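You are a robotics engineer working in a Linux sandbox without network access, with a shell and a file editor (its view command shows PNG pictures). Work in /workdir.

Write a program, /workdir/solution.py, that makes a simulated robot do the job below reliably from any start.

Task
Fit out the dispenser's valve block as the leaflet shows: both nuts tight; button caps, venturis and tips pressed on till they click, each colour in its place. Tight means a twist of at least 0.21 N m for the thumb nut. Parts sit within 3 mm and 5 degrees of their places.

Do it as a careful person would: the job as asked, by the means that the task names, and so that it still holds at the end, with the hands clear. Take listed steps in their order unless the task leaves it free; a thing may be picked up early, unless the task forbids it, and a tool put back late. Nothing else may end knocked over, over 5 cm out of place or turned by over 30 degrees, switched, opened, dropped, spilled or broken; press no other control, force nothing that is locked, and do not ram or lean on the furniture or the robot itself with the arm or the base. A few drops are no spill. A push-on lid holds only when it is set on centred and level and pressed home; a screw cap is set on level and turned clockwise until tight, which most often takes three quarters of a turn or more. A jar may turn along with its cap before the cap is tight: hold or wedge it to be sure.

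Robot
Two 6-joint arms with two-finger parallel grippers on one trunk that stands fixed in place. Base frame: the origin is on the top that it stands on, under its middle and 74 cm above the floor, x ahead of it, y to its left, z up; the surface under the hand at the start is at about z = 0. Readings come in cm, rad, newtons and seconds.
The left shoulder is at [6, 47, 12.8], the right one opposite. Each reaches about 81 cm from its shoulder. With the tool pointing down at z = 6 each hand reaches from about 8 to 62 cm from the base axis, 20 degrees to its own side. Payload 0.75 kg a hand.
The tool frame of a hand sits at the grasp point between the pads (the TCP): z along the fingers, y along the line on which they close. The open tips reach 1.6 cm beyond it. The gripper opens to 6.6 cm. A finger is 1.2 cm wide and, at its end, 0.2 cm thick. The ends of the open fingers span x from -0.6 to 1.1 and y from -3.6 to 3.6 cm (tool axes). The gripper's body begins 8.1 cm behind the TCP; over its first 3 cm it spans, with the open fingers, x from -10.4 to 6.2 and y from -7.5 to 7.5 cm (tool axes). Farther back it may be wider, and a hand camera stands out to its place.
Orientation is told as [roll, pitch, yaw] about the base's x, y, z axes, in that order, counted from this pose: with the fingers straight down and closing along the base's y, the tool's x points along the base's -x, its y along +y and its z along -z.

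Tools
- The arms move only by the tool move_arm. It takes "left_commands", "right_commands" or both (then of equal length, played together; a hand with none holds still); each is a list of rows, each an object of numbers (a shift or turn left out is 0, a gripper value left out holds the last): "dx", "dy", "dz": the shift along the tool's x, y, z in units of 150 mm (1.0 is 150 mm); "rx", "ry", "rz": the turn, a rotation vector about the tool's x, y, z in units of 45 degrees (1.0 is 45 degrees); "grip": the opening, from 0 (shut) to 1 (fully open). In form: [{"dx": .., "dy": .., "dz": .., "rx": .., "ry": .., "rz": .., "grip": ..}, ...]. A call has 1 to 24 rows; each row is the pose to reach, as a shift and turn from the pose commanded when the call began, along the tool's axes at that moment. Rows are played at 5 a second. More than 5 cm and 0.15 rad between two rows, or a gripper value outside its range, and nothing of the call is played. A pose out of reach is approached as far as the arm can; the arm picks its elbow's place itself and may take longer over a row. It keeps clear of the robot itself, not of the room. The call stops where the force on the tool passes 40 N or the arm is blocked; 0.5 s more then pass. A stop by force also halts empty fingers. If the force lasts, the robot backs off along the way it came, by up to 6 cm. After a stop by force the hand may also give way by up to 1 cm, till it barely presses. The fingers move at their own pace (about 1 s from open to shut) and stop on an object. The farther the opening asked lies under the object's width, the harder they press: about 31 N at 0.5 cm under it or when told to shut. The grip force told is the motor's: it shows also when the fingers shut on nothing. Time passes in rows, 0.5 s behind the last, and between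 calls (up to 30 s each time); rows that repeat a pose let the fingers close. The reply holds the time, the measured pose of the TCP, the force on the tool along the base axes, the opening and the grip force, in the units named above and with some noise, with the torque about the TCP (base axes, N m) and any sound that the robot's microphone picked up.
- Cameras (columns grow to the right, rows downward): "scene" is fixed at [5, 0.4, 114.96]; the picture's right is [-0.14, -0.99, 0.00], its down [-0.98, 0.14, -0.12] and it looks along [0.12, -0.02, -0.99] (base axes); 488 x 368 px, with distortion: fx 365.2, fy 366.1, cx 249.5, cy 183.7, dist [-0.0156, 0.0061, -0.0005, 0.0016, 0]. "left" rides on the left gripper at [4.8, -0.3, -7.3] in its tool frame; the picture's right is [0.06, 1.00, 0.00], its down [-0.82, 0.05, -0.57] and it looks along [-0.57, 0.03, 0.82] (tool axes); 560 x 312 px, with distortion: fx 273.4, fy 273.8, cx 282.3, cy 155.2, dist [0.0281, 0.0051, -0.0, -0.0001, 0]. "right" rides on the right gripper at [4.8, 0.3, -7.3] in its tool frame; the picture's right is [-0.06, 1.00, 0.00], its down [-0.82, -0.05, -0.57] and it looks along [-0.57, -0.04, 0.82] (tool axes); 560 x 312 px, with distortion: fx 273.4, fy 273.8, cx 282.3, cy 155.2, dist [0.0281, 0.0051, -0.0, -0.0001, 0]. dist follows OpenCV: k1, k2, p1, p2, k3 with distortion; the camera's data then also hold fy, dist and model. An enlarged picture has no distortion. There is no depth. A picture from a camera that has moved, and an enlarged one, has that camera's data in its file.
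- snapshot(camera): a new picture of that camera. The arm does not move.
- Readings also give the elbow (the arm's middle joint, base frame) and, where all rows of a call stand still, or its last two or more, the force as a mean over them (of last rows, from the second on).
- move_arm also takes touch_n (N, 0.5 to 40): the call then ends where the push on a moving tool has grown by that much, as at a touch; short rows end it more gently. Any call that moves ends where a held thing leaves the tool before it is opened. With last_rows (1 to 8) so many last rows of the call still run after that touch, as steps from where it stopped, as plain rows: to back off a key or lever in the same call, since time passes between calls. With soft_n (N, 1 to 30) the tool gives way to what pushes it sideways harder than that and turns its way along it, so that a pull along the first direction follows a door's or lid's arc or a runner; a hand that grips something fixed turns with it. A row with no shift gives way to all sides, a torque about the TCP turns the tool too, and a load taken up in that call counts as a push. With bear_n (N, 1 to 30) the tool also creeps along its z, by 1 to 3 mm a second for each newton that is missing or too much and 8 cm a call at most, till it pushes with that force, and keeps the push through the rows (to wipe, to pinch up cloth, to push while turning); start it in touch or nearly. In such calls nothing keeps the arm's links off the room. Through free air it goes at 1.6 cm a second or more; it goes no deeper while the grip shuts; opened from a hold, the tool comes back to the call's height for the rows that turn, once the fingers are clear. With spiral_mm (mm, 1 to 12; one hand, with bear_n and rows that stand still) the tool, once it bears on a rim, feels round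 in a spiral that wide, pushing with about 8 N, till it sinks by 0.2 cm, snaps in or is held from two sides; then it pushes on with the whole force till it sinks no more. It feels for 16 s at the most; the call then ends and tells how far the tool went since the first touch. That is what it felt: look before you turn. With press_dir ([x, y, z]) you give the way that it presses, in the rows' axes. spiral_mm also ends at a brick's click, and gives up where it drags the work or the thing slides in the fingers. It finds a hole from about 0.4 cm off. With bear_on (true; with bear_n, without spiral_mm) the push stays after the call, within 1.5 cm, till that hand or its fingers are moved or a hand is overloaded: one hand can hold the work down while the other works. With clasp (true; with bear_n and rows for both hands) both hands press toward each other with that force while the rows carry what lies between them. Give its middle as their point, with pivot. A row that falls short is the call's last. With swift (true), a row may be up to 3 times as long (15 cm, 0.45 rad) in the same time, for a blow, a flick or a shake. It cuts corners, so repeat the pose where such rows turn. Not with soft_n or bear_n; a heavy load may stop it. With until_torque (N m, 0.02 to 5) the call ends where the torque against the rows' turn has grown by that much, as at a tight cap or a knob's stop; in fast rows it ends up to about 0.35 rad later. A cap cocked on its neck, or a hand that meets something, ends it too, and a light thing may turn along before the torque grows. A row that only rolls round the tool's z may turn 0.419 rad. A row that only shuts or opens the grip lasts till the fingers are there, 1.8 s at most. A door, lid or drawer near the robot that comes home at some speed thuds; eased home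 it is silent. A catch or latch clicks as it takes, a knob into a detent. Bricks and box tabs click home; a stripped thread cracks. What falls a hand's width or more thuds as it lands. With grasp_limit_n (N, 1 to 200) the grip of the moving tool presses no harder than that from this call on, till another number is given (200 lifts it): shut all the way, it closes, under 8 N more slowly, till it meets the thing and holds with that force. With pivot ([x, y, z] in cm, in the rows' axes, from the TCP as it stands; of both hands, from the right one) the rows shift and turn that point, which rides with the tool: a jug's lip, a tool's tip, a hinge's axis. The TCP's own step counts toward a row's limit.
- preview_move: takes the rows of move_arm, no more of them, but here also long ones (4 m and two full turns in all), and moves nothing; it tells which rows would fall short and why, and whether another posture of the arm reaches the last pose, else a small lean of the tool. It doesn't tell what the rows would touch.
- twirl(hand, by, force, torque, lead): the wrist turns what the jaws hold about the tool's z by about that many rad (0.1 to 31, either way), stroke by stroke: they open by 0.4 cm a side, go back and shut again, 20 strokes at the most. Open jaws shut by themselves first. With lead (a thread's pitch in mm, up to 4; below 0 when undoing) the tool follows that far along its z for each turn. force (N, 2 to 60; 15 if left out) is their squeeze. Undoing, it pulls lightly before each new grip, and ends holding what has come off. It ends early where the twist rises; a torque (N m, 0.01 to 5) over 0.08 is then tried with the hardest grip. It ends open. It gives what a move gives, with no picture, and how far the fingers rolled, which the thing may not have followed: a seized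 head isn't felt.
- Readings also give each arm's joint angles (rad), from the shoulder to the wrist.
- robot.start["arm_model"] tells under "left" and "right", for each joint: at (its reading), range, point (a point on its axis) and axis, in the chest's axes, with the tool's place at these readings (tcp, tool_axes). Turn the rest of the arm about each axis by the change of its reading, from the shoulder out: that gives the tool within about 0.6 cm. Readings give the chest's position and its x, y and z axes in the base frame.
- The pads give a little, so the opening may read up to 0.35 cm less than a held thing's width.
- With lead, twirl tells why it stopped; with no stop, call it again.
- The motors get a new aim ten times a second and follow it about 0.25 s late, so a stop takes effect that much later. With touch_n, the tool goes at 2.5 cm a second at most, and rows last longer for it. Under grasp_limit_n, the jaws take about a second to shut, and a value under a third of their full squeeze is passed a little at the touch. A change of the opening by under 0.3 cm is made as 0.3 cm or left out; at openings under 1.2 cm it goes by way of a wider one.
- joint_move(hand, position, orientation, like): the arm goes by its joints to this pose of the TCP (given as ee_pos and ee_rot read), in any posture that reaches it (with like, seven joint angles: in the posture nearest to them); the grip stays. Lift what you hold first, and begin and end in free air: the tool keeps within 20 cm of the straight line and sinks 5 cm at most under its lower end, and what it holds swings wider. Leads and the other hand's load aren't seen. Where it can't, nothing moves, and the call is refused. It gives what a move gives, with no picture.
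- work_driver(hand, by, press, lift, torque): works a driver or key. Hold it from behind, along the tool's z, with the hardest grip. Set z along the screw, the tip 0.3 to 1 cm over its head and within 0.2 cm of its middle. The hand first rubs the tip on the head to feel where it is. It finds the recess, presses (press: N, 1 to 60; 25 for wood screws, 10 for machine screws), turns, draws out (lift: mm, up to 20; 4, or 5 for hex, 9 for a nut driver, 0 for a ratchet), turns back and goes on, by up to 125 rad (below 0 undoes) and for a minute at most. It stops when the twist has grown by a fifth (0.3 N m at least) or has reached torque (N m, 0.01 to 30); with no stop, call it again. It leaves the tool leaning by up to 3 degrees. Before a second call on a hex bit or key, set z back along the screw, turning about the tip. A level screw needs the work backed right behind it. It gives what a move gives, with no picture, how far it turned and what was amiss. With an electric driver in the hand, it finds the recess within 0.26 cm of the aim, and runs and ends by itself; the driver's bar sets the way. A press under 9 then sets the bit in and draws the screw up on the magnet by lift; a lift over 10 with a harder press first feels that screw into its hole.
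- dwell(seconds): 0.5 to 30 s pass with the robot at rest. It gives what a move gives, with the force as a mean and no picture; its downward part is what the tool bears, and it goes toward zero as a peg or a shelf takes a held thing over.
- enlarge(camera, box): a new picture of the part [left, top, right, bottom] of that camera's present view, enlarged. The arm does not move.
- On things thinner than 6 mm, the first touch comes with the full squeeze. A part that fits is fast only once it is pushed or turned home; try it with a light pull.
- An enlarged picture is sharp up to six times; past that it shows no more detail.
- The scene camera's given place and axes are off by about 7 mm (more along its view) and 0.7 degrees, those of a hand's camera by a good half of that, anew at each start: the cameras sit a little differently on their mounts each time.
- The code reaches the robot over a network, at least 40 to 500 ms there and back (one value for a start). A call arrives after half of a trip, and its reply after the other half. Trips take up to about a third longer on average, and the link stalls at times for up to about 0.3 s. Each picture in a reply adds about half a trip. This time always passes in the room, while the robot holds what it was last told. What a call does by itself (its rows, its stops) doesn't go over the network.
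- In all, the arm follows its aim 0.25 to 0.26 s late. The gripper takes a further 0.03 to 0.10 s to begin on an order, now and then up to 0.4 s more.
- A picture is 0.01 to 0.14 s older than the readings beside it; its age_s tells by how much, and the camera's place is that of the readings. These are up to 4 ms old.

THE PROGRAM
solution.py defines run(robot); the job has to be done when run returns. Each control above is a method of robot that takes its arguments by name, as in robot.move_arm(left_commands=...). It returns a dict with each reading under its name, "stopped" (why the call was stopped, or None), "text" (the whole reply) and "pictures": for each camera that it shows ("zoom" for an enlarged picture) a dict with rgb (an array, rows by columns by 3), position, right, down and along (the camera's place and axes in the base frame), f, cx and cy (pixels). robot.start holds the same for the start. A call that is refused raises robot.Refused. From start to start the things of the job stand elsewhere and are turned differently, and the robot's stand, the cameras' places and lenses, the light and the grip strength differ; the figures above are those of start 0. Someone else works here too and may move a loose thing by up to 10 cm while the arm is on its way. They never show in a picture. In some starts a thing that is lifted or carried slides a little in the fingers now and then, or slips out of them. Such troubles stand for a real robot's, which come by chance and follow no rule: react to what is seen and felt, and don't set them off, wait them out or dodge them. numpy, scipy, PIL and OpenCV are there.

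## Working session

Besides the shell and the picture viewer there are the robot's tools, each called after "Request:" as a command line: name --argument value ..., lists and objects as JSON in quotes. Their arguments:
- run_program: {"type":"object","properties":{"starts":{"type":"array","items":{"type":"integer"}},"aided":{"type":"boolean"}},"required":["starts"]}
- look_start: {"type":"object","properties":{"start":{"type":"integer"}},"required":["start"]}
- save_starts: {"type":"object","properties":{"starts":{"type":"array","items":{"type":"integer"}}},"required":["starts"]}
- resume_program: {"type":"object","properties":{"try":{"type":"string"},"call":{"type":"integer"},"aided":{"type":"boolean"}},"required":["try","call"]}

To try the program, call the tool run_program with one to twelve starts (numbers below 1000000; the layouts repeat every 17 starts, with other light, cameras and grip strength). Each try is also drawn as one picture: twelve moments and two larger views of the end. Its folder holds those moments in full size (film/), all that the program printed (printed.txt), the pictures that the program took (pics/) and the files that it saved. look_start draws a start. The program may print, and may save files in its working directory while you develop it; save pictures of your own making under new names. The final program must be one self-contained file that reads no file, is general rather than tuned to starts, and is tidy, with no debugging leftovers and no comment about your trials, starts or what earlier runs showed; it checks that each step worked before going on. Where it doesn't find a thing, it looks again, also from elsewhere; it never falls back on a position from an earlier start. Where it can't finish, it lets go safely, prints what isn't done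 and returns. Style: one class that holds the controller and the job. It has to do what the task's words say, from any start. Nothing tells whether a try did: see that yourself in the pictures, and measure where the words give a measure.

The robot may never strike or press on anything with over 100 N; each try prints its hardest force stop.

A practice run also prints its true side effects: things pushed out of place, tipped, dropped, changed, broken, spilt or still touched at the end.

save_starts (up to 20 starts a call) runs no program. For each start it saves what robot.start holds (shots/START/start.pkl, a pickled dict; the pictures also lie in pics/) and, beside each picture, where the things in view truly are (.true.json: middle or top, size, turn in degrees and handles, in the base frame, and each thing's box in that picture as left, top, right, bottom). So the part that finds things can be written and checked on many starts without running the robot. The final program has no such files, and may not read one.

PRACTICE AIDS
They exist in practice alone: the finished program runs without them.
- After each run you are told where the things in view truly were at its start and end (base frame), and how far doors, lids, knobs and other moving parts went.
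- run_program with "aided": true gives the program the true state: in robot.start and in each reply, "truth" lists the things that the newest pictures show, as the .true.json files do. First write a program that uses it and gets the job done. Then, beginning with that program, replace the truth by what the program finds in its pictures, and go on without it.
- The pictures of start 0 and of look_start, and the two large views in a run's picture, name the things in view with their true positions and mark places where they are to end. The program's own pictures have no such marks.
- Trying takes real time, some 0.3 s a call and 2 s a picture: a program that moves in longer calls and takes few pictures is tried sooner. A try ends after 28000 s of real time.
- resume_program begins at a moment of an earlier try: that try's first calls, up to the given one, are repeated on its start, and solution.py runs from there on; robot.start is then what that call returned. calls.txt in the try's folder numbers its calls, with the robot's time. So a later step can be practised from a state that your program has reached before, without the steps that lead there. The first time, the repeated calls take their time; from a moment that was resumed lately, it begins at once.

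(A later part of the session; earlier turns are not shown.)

View /workdir/tmp/a.png

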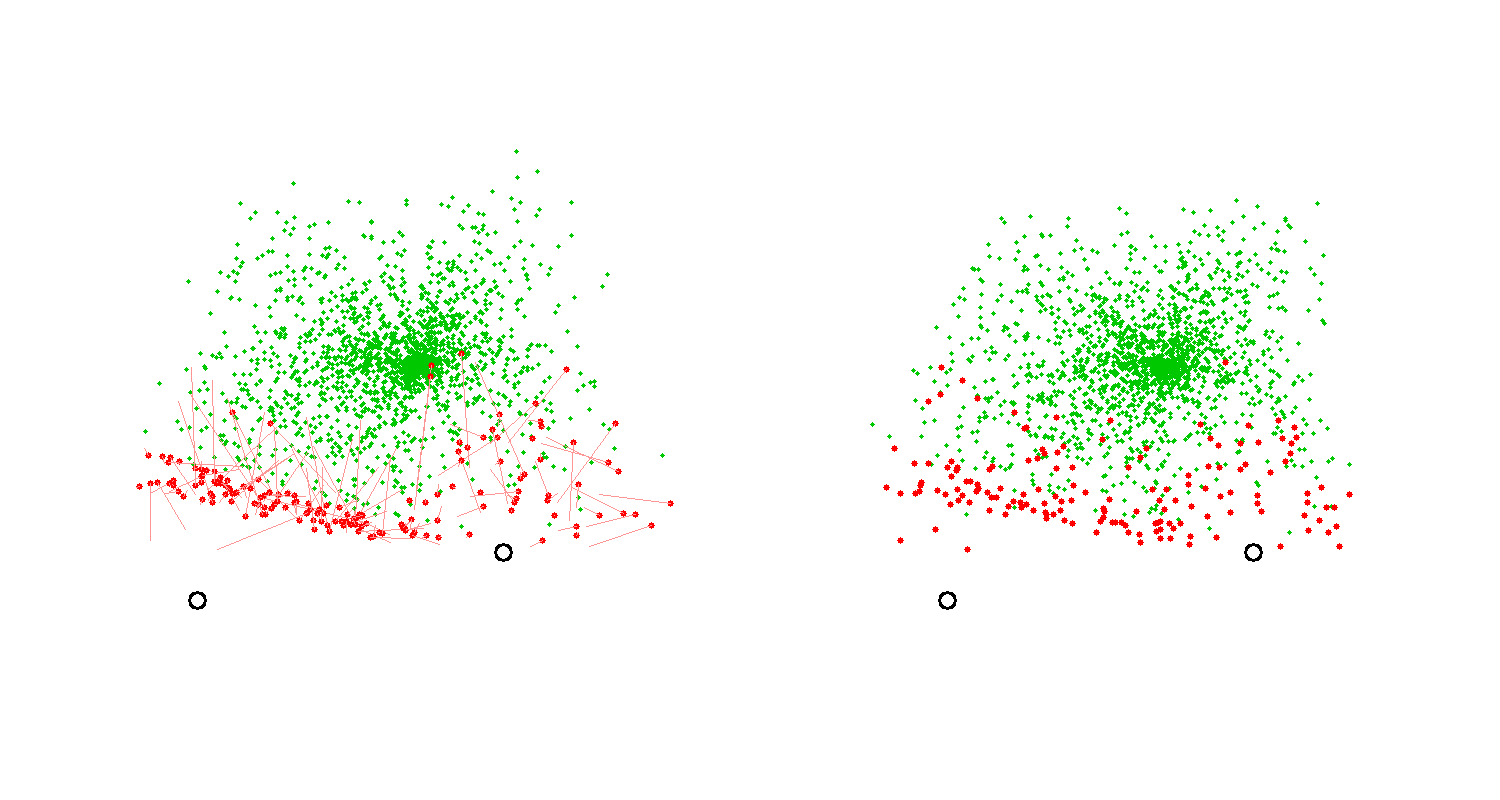

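```bash
cd /workdir; ls -la . dev tmp runs | head -120
```

```text
.:
total 40
drwxr-xr-x  8 agent agent 4096 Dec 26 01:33 .
drwxr-xr-x 22 root  root  4096 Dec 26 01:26 ..
drwxr-xr-x  3 agent agent 4096 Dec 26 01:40 dev
drwxr-xr-x  2 agent agent 4096 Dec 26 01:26 pics
drwxr-xr-x 12 agent agent 4096 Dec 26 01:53 runs
drwxr-xr-x 19 agent agent 4096 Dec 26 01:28 shots
-rw-r--r--  1 agent agent 2314 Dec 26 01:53 solution.py
drwxr-xr-x  3 agent agent 4096 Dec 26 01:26 start0
drwxr-xr-x  2 agent agent 4096 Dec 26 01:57 tmp

dev:
total 24
drwxr-xr-x 3 agent agent 4096 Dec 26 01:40 .
drwxr-xr-x 8 agent agent 4096 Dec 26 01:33 ..
drwxr-xr-x 2 agent agent 4096 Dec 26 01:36 __pycache__
-rw-r--r-- 1 agent agent 2035 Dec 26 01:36 base.py
-rw-r--r-- 1 agent agent 7463 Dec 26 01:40 vis0.py

runs:
total 48
drwxr-xr-x 12 agent agent 4096 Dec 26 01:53 .
drwxr-xr-x  8 agent agent 4096 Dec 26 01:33 ..
drwxr-xr-x  3 agent agent 4096 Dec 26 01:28 002_start1
drwxr-xr-x  4 agent agent 4096 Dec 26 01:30 003_start4
drwxr-xr-x  4 agent agent 4096 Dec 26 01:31 004_start4
drwxr-xr-x  4 agent agent 4096 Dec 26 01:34 005_start4
drwxr-xr-x  4 agent agent 4096 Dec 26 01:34 006_start4
drwxr-xr-x  4 agent agent 4096 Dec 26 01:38 007_start4
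drwxr-xr-x  4 agent agent 4096 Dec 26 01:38 007_start5
drwxr-xr-x  4 agent agent 4096 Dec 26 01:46 008_start4
drwxr-xr-x  4 agent agent 4096 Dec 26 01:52 009_start7
drwxr-xr-x  4 agent agent 4096 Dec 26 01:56 010_start7

tmp:
total 14504
drwxr-xr-x 2 agent agent    4096 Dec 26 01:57 .
drwxr-xr-x 8 agent agent    4096 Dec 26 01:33 ..
-rw-r--r-- 1 agent agent     824 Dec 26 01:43 G.pkl
-rw-r--r-- 1 agent agent   70514 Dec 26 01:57 a.png
-rw-r--r-- 1 agent agent    2184 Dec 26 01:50 f1.py
-rw-r--r-- 1 agent agent   10667 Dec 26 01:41 fit4.pkl
-rw-r--r-- 1 agent agent   10667 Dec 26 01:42 fit5.pkl
-rw-r--r-- 1 agent agent   10667 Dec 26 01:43 fitb4.pkl
-rw-r--r-- 1 agent agent   10667 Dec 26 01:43 fitb5.pkl
-rw-r--r-- 1 agent agent    2495 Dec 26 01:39 g0.py
-rw-r--r-- 1 agent agent     911 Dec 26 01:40 g1.py
-rw-r--r-- 1 agent agent     960 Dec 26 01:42 g2.py
-rw-r--r-- 1 agent agent    1539 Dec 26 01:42 g3.py
-rw-r--r-- 1 agent agent    1970 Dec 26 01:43 g4.py
-rw-r--r-- 1 agent agent    1381 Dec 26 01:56 id.py
-rw-r--r-- 1 agent agent    1979 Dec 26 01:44 k1.py
-rw-r--r-- 1 agent agent     873 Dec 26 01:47 k2.py
-rw-r--r-- 1 agent agent 3453596 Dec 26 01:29 m0.png
-rw-r--r-- 1 agent agent 3182359 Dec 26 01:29 m1.png
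-rw-r--r-- 1 agent agent 3436853 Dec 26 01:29 m2.png
-rw-r--r-- 1 agent agent 3373076 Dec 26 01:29 m3.png
-rw-r--r-- 1 agent agent  773720 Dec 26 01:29 m4.png
-rw-r--r-- 1 agent agent     714 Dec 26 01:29 mont.py
-rw-r--r-- 1 agent agent  434496 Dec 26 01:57 sc.pkl
-rw-r--r-- 1 agent agent    1077 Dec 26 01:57 sc.py
-rw-r--r-- 1 agent agent     631 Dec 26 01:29 tab.py
```

```bash
cd /workdir; cat dev/base.py; cat dev/vis0.py; cat solution.py
```

```text
import numpy as np, pickle, time, cv2
from scipy.spatial.transform import Rotation as Rot
R0=np.diag([-1.,1,-1])
def pose(r,h): return np.array(r[h+'_ee_pos'],float), Rot.from_euler('xyz',r[h+'_ee_rot']).as_matrix()@R0
def eul(R): return list(Rot.from_matrix(R@R0).as_euler('xyz'))
def rv(v): return Rot.from_rotvec(v).as_matrix()
def mosaic(robot,cam,x0,y0,nx,ny,z,name=None,W=560,H=312):
    w,h=W/z,H/z
    out=[]
    rows=[]
    for j in range(ny):
        row=[]
        for i in range(nx):
            r=robot.enlarge(camera=cam,box=[x0+i*w,y0+j*h,x0+(i+1)*w,y0+(j+1)*h])
            p=r['pictures']['zoom']; out.append(p)
            row.append(cv2.resize(p['rgb'],(W,H)))
        rows.append(np.hstack(row))
    if name: cv2.imwrite(name,np.vstack(rows)[::-1,::-1,::-1])
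    return out
def Rx(a): return rv([a,0,0])
def Ry(a): return rv([0,a,0])
def Rz(a): return rv([0,0,a])
SIDE={'left':1.,'right':-1.}
L1=np.hypot(6,30); A1=np.arctan2(6,30); L2=30.; L3=19.97
LO=np.array([-3.054,-1.815,0.035,-3.054,-1.8326,-3.054]); HI=np.array([3.054,1.2217,3.1067,3.054,2.199,3.054])
def q6(r,h): return np.array(r[h+'_joint angles'])[[0,1,3,4,5,6]]
def fk(h,q,full=False):
    m=-SIDE[h]
    S=np.array([6,47*SIDE[h],12.8])
    R1=Rz(m*q[0]); E=S+R1@Ry(q[1]+A1)@[0,0,L1]
    R3=R1@Ry(q[1]+q[2]); W=E+R3@[0,0,L2]
    R=R3@Rz(m*q[3])@Ry(q[4])@Rz(m*q[5])
    p=W+R[:,2]*L3
    return (p,R,S,E,W) if full else (p,R)
def ik(h,p,R):
    m=-SIDE[h]
    S=np.array([6,47*SIDE[h],12.8]); W=p-R[:,2]*L3-S
    a=np.arctan2(W[1],W[0]); rr=np.hypot(W[0],W[1]); d=np.hypot(rr,W[2])
    c=(d*d-L1*L1-L2*L2)/(2*L1*L2)
    if abs(c)>1: return []
    e=np.arccos(c)
    u=np.arctan2(rr,W[2])-np.arctan2(L2*np.sin(e),L1+L2*np.cos(e))
    q2=u-A1; q3=e+A1
    M=(Rz(a)@Ry(q2+q3)).T@R
    out=[]
    for s in (1,-1):
        q5=s*np.arccos(np.clip(M[2,2],-1,1))
        q4=np.arctan2(s*M[1,2],s*M[0,2]); q6_=np.arctan2(s*M[2,1],-s*M[2,0])
        q=np.array([m*a,q2,q3,m*q4,q5,m*q6_])
        if (q>=LO).all() and (q<=HI).all(): out.append(q)
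    return out
from base import *
class Shape:
    def __init__(s): s.circles=[]; s.cones=[]; s.boxes=[]; s.lines=[]; s.sil=[]
    def lathe(s,x,y,prof,rings=None,holes=(),sil=None):
        for k,((r0,h0),(r1,h1)) in enumerate(zip(prof,prof[1:])):
            if h1>h0+1e-9:
                s.cones.append((x,y,r0,h0,r1,h1))
                if sil is None or k in sil: s.sil.append((x,y,r0,h0,r1,h1))
        for k,(r,h) in enumerate(prof):
            if rings is None or k in rings: s.circles.append((x,y,r,h))
        for r,h in holes: s.circles.append((x,y,r,h))
        return s
    def box(s,lo,hi,bottom=True):
        s.boxes.append((*lo,*hi))
        c=[(lo[0],lo[1]),(hi[0],lo[1]),(hi[0],hi[1]),(lo[0],hi[1])]
        for a,b in zip(c,c[1:]+c[:1]):
            s.lines.append((*a,hi[2],*b,hi[2])); s.lines.append((*a,lo[2],*a,hi[2]))
            if bottom: s.lines.append((*a,lo[2],*b,lo[2]))
        return s
    def samples(s,eye,nc=24,ns=5,nl=30):
        P=[];T=[];I=[]
        a=np.arange(nc)*2*np.pi/nc
        for k,(x,y,r,h) in enumerate(s.circles):
            P.append(np.c_[x+r*np.cos(a),y+r*np.sin(a),h+0*a]); T.append(np.c_[-np.sin(a),np.cos(a),0*a]); I+=[k]*nc
        for k,(x,y,r0,h0,r1,h1) in enumerate(s.sil):
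            d=eye-[x,y,h0]; m=(r1-r0)/(h1-h0); c=(r0+m*d[2])/np.hypot(d[0],d[1])
            for sg in (1,-1):
                b=np.arctan2(d[1],d[0])+sg*np.arccos(np.clip(c,-1,1))
                A=np.array([x+r0*np.cos(b),y+r0*np.sin(b),h0]); B=np.array([x+r1*np.cos(b),y+r1*np.sin(b),h1])
                t=(np.arange(ns)+.5)/ns
                P.append(A+t[:,None]*(B-A)); T.append(np.tile((B-A)/np.linalg.norm(B-A)*(abs(c)<0.97),(ns,1))); I+=[1000+k]*ns
        for k,l in enumerate(s.lines):
            A,B=np.array(l[:3]),np.array(l[3:]); n=nl if np.linalg.norm(B-A)>10 else nl//5; t=(np.arange(n)+.5)/n
            P.append(A+t[:,None]*(B-A)); T.append(np.tile((B-A)/np.linalg.norm(B-A),(n,1))); I+=[2000+k]*n
        return np.vstack(P),np.vstack(T),np.array(I)
    def hides(s,P,eye,m=0.03):
        D=eye-P; D[np.abs(D)<1e-9]=1e-9; out=np.zeros(len(P),bool)
        if s.cones:
            x,y,r0,h0,r1,h1=np.array(s.cones).T[:,:,None]
            ta,tb=(h0+m/3-P[:,2])/D[:,2],(h1-m/3-P[:,2])/D[:,2]
            t0,t1=np.maximum(np.minimum(ta,tb),0),np.minimum(np.maximum(ta,tb),1)
            k=(r1-r0)/(h1-h0); ra=r0-m+k*(P[:,2]-h0); rb=k*D[:,2]
            px,py=P[:,0]-x,P[:,1]-y
            a=D[:,0]**2+D[:,1]**2-rb**2; b=px*D[:,0]+py*D[:,1]-ra*rb; c=px**2+py**2-ra**2
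            tm=np.clip(-b/np.where(np.abs(a)<1e-9,1e-9,a),t0,t1)
            f=np.minimum.reduce([a*t*t+2*b*t+c for t in (t0,t1,tm)])
            out|=((t0<t1)&(f<0)).any(0)
        for b in s.boxes:
            ta,tb=(np.array(b[:3])+m-P)/D,(np.array(b[3:])-m-P)/D
            out|=np.maximum(np.minimum(ta,tb).max(1),0)<np.minimum(np.maximum(ta,tb).min(1),1)
        return out
def cam(c): return np.array(c['position'],float),np.array(Rot.from_matrix(np.array([c['right'],c['down'],c['along']]).T).as_matrix())
def proj(c,X): return X[:,:2]/X[:,2:]*c['f']+[c['cx'],c['cy']]
def prep(c,s=0.8):
    if 'g' not in c:
        c['g']=cv2.GaussianBlur(np.log(c['rgb'].astype(np.float32)+20),(0,0),s)
    return c['g']
def profiles(g,uv,n,K):
    s=np.arange(-K-1,K+2,dtype=np.float32); t=n[:,::-1]*[1,-1]; acc=0
    for o in (-1.5,0,1.5):
        q=(uv[:,None]+n[:,None]*s[None,:,None]+t[:,None]*o).astype(np.float32)
        acc=acc+cv2.remap(g,q[...,0],q[...,1],cv2.INTER_LINEAR,borderMode=cv2.BORDER_REPLICATE)
    return np.linalg.norm(acc[:,2:]-acc[:,:-2],axis=2)/3
def peaks(e,sig,cap=0.15):
    K=e.shape[1]//2; s=np.arange(-K+1,K)
    mid=e[:,1:-1]; ok=(mid>=e[:,2:])&(mid>e[:,:-2])
    sc=np.where(ok,mid/(mid+cap),0)*np.exp(-s**2/(2*sig*sig))
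    j=sc.argmax(1); i=np.arange(len(e)); a,b,c=e[i,j],e[i,j+1],e[i,j+2]
    off=s[j]+0.5*(a-c)/np.minimum(a-2*b+c,-1e-6)
    return np.where(ok[i,j],off,0),np.where(ok[i,j],b,0)
def fingermask(c):
    if 'fm' not in c:
        v=cv2.GaussianBlur(c['rgb'],(0,0),1).max(2).astype(float); m=(v<0.42*np.percentile(v,80)).astype(np.uint8)
        m=cv2.morphologyEx(m,cv2.MORPH_OPEN,np.ones((5,5),np.uint8))
        n,l,st,_=cv2.connectedComponentsWithStats(m)
        keep=np.zeros(n,bool); keep[np.unique(np.r_[l[-1],l[l.shape[0]//2:,0],l[l.shape[0]//2:,-1]])]=True; keep[0]=False
        c['fm']=cv2.dilate(keep[l].astype(np.uint8),np.ones((7,7),np.uint8))>0
    return c['fm']
def visible(c,sh,R,t,others=(),mask=True):
    eye=-R.T@t; P,T,I=sh.samples(eye); X=P@R.T+t; 
    ok=(X[:,2]>2)&(np.abs(T).sum(1)>0); X[~ok,2]=1
    uv=proj(c,X); H,W=c['rgb'].shape[:2]
    ok&=(uv[:,0]>3)&(uv[:,0]<W-4)&(uv[:,1]>3)&(uv[:,1]<H-4)
    ok[ok]=~sh.hides(P[ok],eye)
    for o,Ro,to in others: ok[ok]=~o.hides((X[ok]-to)@Ro,-Ro.T@to)
    if mask: ok[ok]=~fingermask(c)[uv[ok,1].astype(int),uv[ok,0].astype(int)]
    d=proj(c,X+0.01*T@R.T)-uv; d/=np.linalg.norm(d,axis=1)[:,None]+1e-12
    return ok,X,uv,d[:,::-1]*[1,-1],I
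def jac(c,X,n):
    g=np.c_[n,-(n*X[:,:2]).sum(1)/X[:,2]]*c['f']/X[:,2:]
    return np.c_[g,np.cross(X,g)]
def shift(c,uv,n,K):
    g=prep(c); gx=cv2.Sobel(g,cv2.CV_32F,1,0)/4; gy=cv2.Sobel(g,cv2.CV_32F,0,1)/4
    a,b,d=(gx*gx).sum(2),(gx*gy).sum(2),(gy*gy).sum(2); w=1/(a+d+0.06**2)*~fingermask(c)
    F=cv2.GaussianBlur(np.dstack([(a-d)*w,2*b*w]),(0,0),1.5); F=np.pad(F,((K,K),(K,K),(0,0)))
    T=np.zeros(g.shape[:2]+(2,),np.float32); iu=uv.round().astype(int)
    np.add.at(T,(iu[:,1],iu[:,0]),np.c_[n[:,0]**2-n[:,1]**2,2*n[:,0]*n[:,1]])
    S=cv2.matchTemplate(F,T,cv2.TM_CCORR); _,best,_,loc=cv2.minMaxLoc(S)
    return np.array(loc)-K,best/len(uv)
def fit(cs,sh,R,t,sigs=(6,4,3,2,1.5,1,1),others=()):
    for sig in sigs:
        Js=[];rs=[];ws=[]
        for c in cs:
            ok,X,uv,n,I=visible(c,sh,R,t,others)
            if ok.sum()<3: continue
            o,e=peaks(profiles(prep(c),uv[ok],n[ok],int(2*sig)+2),sig*1.2)
            Js.append(jac(c,X[ok],n[ok])); rs.append(o); ws.append(e**2/(e**2+0.04**2))
        J,r,w=np.vstack(Js),np.concatenate(rs),np.concatenate(ws); x=np.zeros(6)
        for _ in range(6):
            ww=w/(1+((r-J@x)/(0.5*sig))**2)**2
            x=np.linalg.solve(J.T@(J*ww[:,None])+np.diag([1,1,1,100,100,100]),J.T@(ww*r))
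        R=rv(x[3:])@R; t=rv(x[3:])@t+x[:3]
    return R,t,np.mean((np.abs(r-J@x)<1)*w),len(r)
def draw(c,items,z=2):
    im=cv2.resize(c['rgb'],None,fx=z,fy=z,interpolation=cv2.INTER_CUBIC)[...,::-1].copy()
    for sh,R,t in items:
        ok,X,uv,n,I=visible(c,sh,R,t)
        for u in uv[ok]: cv2.circle(im,tuple(((u+.5)*z-.5).round().astype(int).tolist()),1,(0,255,0),-1)
    return im
G=dict(pitch=6.5,xt=-7.0,xv=-3.63,xr=2.63,xs=1.33,ys=14.6,zt=1.06,zv=1.57,zr=1.52,zs=4.72,zp=2.94,zst=5.08,L=16.45,x0=-8.6,x1=4.9,H=3.9,
   rt=0.8,rti=0.48,rv=1.25,rvi=0.9,rr=1.25,rri=0.9,rs0=0.85,zs0=1.6,rs1=0.58,zs1=3.85,rs2=0.4,rs3=0.3,rp=1.0,rst=0.42)
def block(g):
    s=Shape(); s.box((g['x0'],-g['L'],-g['H']),(g['x1'],g['L'],0))
    for k in (-1.5,-.5,.5,1.5):
        y=k*g['pitch']
        for n in 'tvr': s.lathe(g['x'+n],y,[(g['r'+n],0),(g['r'+n],g['z'+n])],holes=[(g['r'+n+'i'],g['z'+n])])
        s.lathe(0,y,[(g['rs0'],0),(g['rs0'],g['zs0']),(g['rs1'],g['zs0']),(g['rs1'],g['zs1']),(g['rs2'],g['zs1']),(g['rs2'],g['zs']-.15),(g['rs3'],g['zs'])],rings=[0,1,3,6],sil=[0,2,4])
    for k in (-1,1): s.lathe(g['xs'],k*g['ys'],[(g['rp'],0),(g['rp'],g['zp']),(g['rst'],g['zp']),(g['rst'],g['zst'])],rings=[0,1,3])
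    return s
import sys,os
sys.path.insert(0,'/workdir/dev')
from base import *
def row(d,w=(0,0,0),**k): return dict(dx=d[0]/15,dy=d[1]/15,dz=d[2]/15,rx=w[0]/(np.pi/4),ry=w[1]/(np.pi/4),rz=w[2]/(np.pi/4),**k)
def run(robot):
    t0=time.time()
    rng=np.random.default_rng(0); L=[]
    robot.joint_move(hand='left',position=[25,38,25],orientation=[0,0,0])
    for h,p,R in (('right',[33,-10,14],R0),('right',[28,-25,12],Rz(0.6)@Ry(-0.7)@Rz(2.5)@R0),('left',[30,15,14],R0)):
        if h=='left': robot.joint_move(hand='right',position=[25,-38,25],orientation=[0,0,0])
        p=np.array(p,float); q0=ik(h,p,R)[0]
        try: r=robot.joint_move(hand=h,position=list(p),orientation=eul(R),like=[q0[0],q0[1],0,*q0[2:]]); r=robot.dwell(seconds=8)
        except robot.Refused as e: print(h,q0,e); continue
        log=[([],r['time'],pose(r,h),q6(r,h),r[h+'_contact_force'])]
        for i in range(60):
            qs=[]
            for k in range(rng.integers(1,4)):
                qs+=[q0+rng.normal(size=6)*np.array([5,13,8,5,5,8])*1e-3*rng.choice([.4,1,1.5])]*rng.integers(1,3)
            P=[fk(h,q) for q in qs]
            r=robot.move_arm(**{h+'_commands':[row(R.T@(a-p),Rot.from_matrix(R.T@B).as_rotvec()) for a,B in P]})
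            p,R=P[-1]
            log.append((qs,r['time'],pose(r,h),q6(r,h),r[h+'_contact_force']))
            if i%6==5:
                r=robot.dwell(seconds=1.5); log.append(([],r['time'],pose(r,h),q6(r,h),r[h+'_contact_force']))
        L.append((h,q0,log))
    pickle.dump(L,open('L.pkl','wb')); print(time.time()-t0)

    h='right'; p0=np.array([28,-35,25.]); robot.joint_move(hand='left',position=[20,47,25],orientation=[0,0,0]); robot.joint_move(hand=h,position=list(p0),orientation=[0,0,0])
    qa=ik(h,p0,R0)[0]; S=[]
    while len(S)<500:
        p=np.array([rng.uniform(0,50),rng.uniform(-58,15),rng.uniform(0,12)])
        R=Rz(rng.uniform(-np.pi,np.pi))@Ry(rng.uniform(-1,1)*rng.choice([0.1,1]))@R0
        qs=[q for q in ik(h,p,R) if q[4]>0]
        if not qs: continue
        qb=qs[0]
        path=[qa+(qb-qa)*t for t in np.linspace(0,1,13)[1:]]
        r=robot.preview_move(right_commands=[row(R0.T@(a-p0),Rot.from_matrix(R0.T@B).as_rotvec()) for a,B in [fk(h,q) for q in path]])
        S.append((path,r['text']))
    pickle.dump(S,open('S.pkl','wb')); print(time.time()-t0)
```

```bash
cd /workdir; cat tmp/sc.py tmp/k1.py tmp/id.py tmp/g4.py; python -c "
import pickle
S=pickle.load(open('runs/010_start7/S.pkl','rb'))
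import collections,re
c=collections.Counter(re.sub(r'[-\d.]+','N',t)[:300] for _,t in S)
for k,v in c.most_common(12): print(v,k)
"
```

```text
import sys,re; sys.path.insert(0,'dev')
from vis0 import *
import PIL.Image
np.set_printoptions(linewidth=200,suppress=True,precision=1)
S=pickle.load(open('runs/010_start7/S.pkl','rb'))
im=np.full((800,1500,3),255,np.uint8)
good=[];bad=[]
for path,t in S:
    m=re.search(r'\(row (\d+): (.*?);',t)
    k=int(m[1])-1 if m else 12
    good+=path[:k]
    if m and 'body' in m[2]: bad.append((path[k],t))
pickle.dump((good,[b[0] for b in bad]),open('tmp/sc.pkl','wb'))
def px(p,o): return int(o+(15-p[1])*6.5),int(600-p[0]*8)
for q in good[::3]:
    p,R,S_,E,W=fk('right',q,True); cv2.circle(im,px(W,100),2,(0,200,0),-1); cv2.circle(im,px(p,850),2,(0,200,0),-1)
for q,t in bad:
    p,R,S_,E,W=fk('right',q,True); cv2.circle(im,px(W,100),3,(0,0,255),-1); cv2.circle(im,px(p,850),3,(0,0,255),-1);cv2.line(im,px(W,100),px(p,100),(150,150,255),1)
for o in (100,850):
    for c in ((0,0),(6,-47)): cv2.circle(im,px(c,o),8,(0,0,0),2)
cv2.imwrite('tmp/a.png',im)
for q,t in bad[:25]:
    p,R,S_,E,W=fk('right',q,True); print(np.round(q,2).tolist(),p,W,re.search(r'short by.*?rad',t)[0])
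import sys; sys.path.insert(0,'dev')
from vis0 import *
from scipy.optimize import least_squares
np.set_printoptions(linewidth=200,suppress=True,precision=2)
SC=6.6/6.5
def axes(h,q):
    m=-SIDE[h]; p,R,S,E,W=fk(h,q,True); R1=Rz(m*q[0]); R3=R1@Ry(q[1]+q[2]); R4=R3@Rz(m*q[3])
    return np.array([[0,0,m],R1[:,1],R1[:,1],m*R3[:,2],R4[:,1],m*R[:,2]]),np.array([S,S,E,W,W,W])
def grav(h,q):
    p,R,S,E,W=fk(h,q,True); A,O=axes(h,q)
    ms=[((S+E)/2,0.8,1),((E+W)/2,0.7,2),(W+R[:,2]*9-R[:,0]*1,0.9,5)]
    return np.array([sum(A[j]@np.cross(c-O[j],[0,0,-9.8*m])/100 for c,m,k in ms if j<=k) for j in range(6)])
for st,B0 in ((4,[30.9,-5.8,0]),(5,[30.6,9.6,0])):
    pl,D=pickle.load(open(f'runs/007_start{st}/D.pkl','rb')); F=pickle.load(open(f'tmp/fitb{st}.pkl','rb'))
    V=[(d[0],q6(d[3],d[0]),*pose(d[3],d[0]),*cam(d[4][0]),f[0],f[1]*SC) for d,f in zip(D,F) if f[2]>0.64]
    G_=[grav(v[0],v[1]) for v in V]
    def res(x,mode):
        out=[]
        for (h,q,p,R,cp,cR,Rb,tb),g in zip(V,G_):
            y=x[4:].reshape(2,-1)[int(h=='left')]
            dq=y[:6]+(y[12:18]*g if mode>0 else 0)+(y[18:24]*np.tanh(g/0.05) if mode>1 else 0)
            p0,R0_=fk(h,q); p1,R1=fk(h,q+dq); Q=R1@R0_.T
            cp1=p1+Q@(cp-p+R@y[6:9]); cR1=Q@cR@rv(y[9:12])
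            BR=Rz(x[2]); Bp=np.r_[x[:2],x[3]]
            Rm=BR@Rb.T; pm=Bp-Rm@tb
            tcp=cR.T@(p-cp)
            out.append(np.r_[(pm+Rm@tcp)-(cp1+cR1@tcp),np.degrees(Rot.from_matrix(Rm@cR1.T).as_rotvec())*0.3])
        return np.array(out)
    for mode in (0,1,2):
        pr=np.r_[np.zeros(4),np.tile(np.r_[[1]*6,[.05]*3,[3]*3,[1]*12],2)]
        s=least_squares(lambda x:np.r_[res(x,mode).ravel(),pr*x],np.r_[B0,4.1,np.zeros(48)],loss='soft_l1',f_scale=0.1)
        r=res(s.x,mode); print(st,mode,s.x[:4],'rms',np.sqrt((r**2).mean(0))/[1,1,1,.3,.3,.3])
        for y in s.x[4:].reshape(2,-1): print('   off',np.degrees(y[:6]),'cam',y[6:9],np.degrees(y[9:12]),'k',np.degrees(y[12:18]),'bl',np.degrees(y[18:]))
import sys; sys.path.insert(0,'dev')
from vis0 import *
exec(open('tmp/k1.py').read().split('for st,B0')[0])
L=pickle.load(open('runs/010_start7/L.pkl','rb'))
for h,q0,log in L:
    dt=0.02; T=np.arange(log[0][1],log[-1][1]+dt,dt); kt=[T[0]]; ku=[q0]; idx=[]; Q=[]; QJ=[]
    for qs,t,P,qj,f in log:
        if qs:
            ts=t-0.5-0.2*len(qs); kt.append(ts); ku.append(ku[-1])
            for k,q in enumerate(qs): kt.append(ts+0.2*(k+1)); ku.append(q)
        idx.append(int(round((t-T[0])/dt))); Q.append(min(ik(h,*P),key=lambda a:abs(a-q0).max())-q0); QJ.append(qj-q0)
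    ku=np.array(ku)-q0; Q=np.array(Q)*1e3
    def sim(x):
        sag,b,tc,tv,dl=x.reshape(5,6)
        U=np.array([np.interp(T-dl[j],kt,ku[:,j]*1e3) for j in range(6)]).T-sag
        q=Q[0].copy(); out=np.zeros((len(T),6)); a=1-np.exp(-dt/np.abs(tv))
        for i in range(len(T)):
            e=U[i]-q; c=np.clip(e,-b,b); q=q+c*dt/tc+(e-c)*a; out[i]=q
        return out[idx]
    x0=np.r_[-Q.mean(0),[2.5,12,6,2,2,4],[3]*6,[.15]*6,[.12]*6]
    sp=np.tile(np.eye(6),(len(Q),5))
    s=least_squares(lambda x:(sim(x)-Q).ravel(),x0,jac_sparsity=sp,bounds=(np.r_[[-99]*6,[0]*6,[.1]*6,[.02]*6,[0]*6],np.r_[[99]*12,[50]*6,[2]*6,[.45]*6]),x_scale=np.abs(x0)+.1,max_nfev=25)
    print(h,'g',grav(h,q0)); print(s.x.reshape(5,6)); print('res',(sim(s.x)-Q).std(0),'std',Q.std(0),'qj',(np.array(QJ)*1e3-Q).std(0))
import sys; sys.path.insert(0,'dev')
from vis0 import *
g=pickle.load(open('tmp/G.pkl','rb')); sh=block(g)
def plate(p):
    s=Shape(); s.box((-p['w'],-p['l'],-p['t']),(p['w'],p['l'],0))
    for k in (-1.5,-.5,.5,1.5): s.circles.append((p['hx'],k*p['pitch'],p['hr'],0))
    for k in (-1,1): s.circles.append((p['sx'],k*p['sy'],p['sr'],0))
    return s
for st,Bp,ya,P in ((4,[30.9,-5.8,3.9],0.5,dict(x=14.3,y=-5.1,z=-2.0,a=-0.01)),(5,[30.6,9.6,4.2],1.0,dict(x=13.6,y=-6.2,z=-2.0,a=-0.01))):
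    pl,D=pickle.load(open(f'runs/007_start{st}/D.pkl','rb')); F=pickle.load(open(f'tmp/fit{st}.pkl','rb'))
    V=[]
    for d,f in zip(D,F):
        R,t,q,n=fit(d[4],sh,f[0],f[1],(4,3,2,1.5,1,1))
        V.append((d,R,t,q))
    pickle.dump([v[1:] for v in V],open(f'tmp/fitb{st}.pkl','wb'))
    print(np.round([v[3] for v in V],2))
    P.update(w=2.7,l=16.1,t=0.8,hx=-1.28,pitch=6.5,hr=0.7,sx=0,sy=14.4,sr=0.42); names=list(P)
    def pts(P,eye):
        R=Rz(P['a']); o=np.array([P['x'],P['y'],P['z']]); return plate(P).samples(R.T@(eye-o))[0]@R.T+o
    for sig in (10,8,6,4,3,2,2,1.5,1,1):
        Js=[];rs=[];ws=[]
        for d,R,t,q in V:
            if q<0.65: continue
            eye=-R.T@t; P0=pts(P,eye); dP=np.array([(pts({**P,k:P[k]+1e-4},eye)-P0)@R.T/1e-4 for k in names])
            for c in d[4][:1 if sig>3 else 2]:
                ok,X,uv,n,I=visible(c,plate(P),R@Rz(P['a']),t+R@[P['x'],P['y'],P['z']],[(sh,R,t)])
                if ok.sum()<3: continue
                o,e=peaks(profiles(prep(c),uv[ok],n[ok],int(2*sig)+2),sig*1.2)
                J=jac(c,X[ok],n[ok]); Js.append(np.einsum('knj,nj->nk',dP[:,ok],J[:,:3])); rs.append(o); ws.append(e**2/(e**2+0.06**2)/(1+(o/sig)**2)**2)
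        J,r,w=np.vstack(Js),np.concatenate(rs),np.concatenate(ws)
        dx=np.linalg.solve(J.T@(J*w[:,None])+np.diag([1]*4+[1e9 if sig>3 else 1]*9),J.T@(w*r))
        for k,d in zip(names,dx): P[k]+=d
    print({k:round(float(v),3) for k,v in P.items()},np.mean(abs(r)<1))
311 every row is in reach
29 right hand would fall short: row N, N, N, N (row N: the arm would meet the robot's body; short by N cm and N rad; no clear posture reaches the last pose from here)
24 right hand would fall short: row N, N, N (row N: the arm would meet the robot's body; short by N cm and N rad; no clear posture reaches the last pose from here)
21 right hand would fall short: row N (row N: the arm would meet the robot's body; short by N cm and N rad; no clear posture reaches the last pose from here; it does with the tool turned by [N, N, N] rad about the base axes)
21 right hand would fall short: row N, N, N, N, N (row N: the arm would meet the robot's body; short by N cm and N rad; no clear posture reaches the last pose from here)
15 right hand would fall short: row N, N, N (row N: the arm would meet the robot's body; short by N cm and N rad; no clear posture reaches the last pose from here; it does with the tool turned by [N, N, N] rad about the base axes)
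11 right hand would fall short: row N (row N: joint N at its end (N is at the shoulder); short by N cm and N rad; another posture of the arm reaches the last pose)
9 right hand would fall short: row N, N (row N: the arm would meet the robot's body; short by N cm and N rad; no clear posture reaches the last pose from here; it does with the tool turned by [N, N, N] rad about the base axes)
9 right hand would fall short: row N, N, N, N (row N: the arm would meet the robot's body; short by N cm and N rad; no clear posture reaches the last pose from here; it does with the tool turned by [N, N, N] rad about the base axes)
9 right hand would fall short: row N, N (row N: the arm would meet the robot's body; short by N cm and N rad; no clear posture reaches the last pose from here)
8 right hand would fall short: row N, N, N (row N: joint N at its end (N is at the shoulder); short by N cm and N rad; another posture of the arm reaches the last pose)
7 right hand would fall short: row N, N, N, N, N, N (row N: the arm would meet the robot's body; short by N cm and N rad; no clear posture reaches the last pose from here)
```

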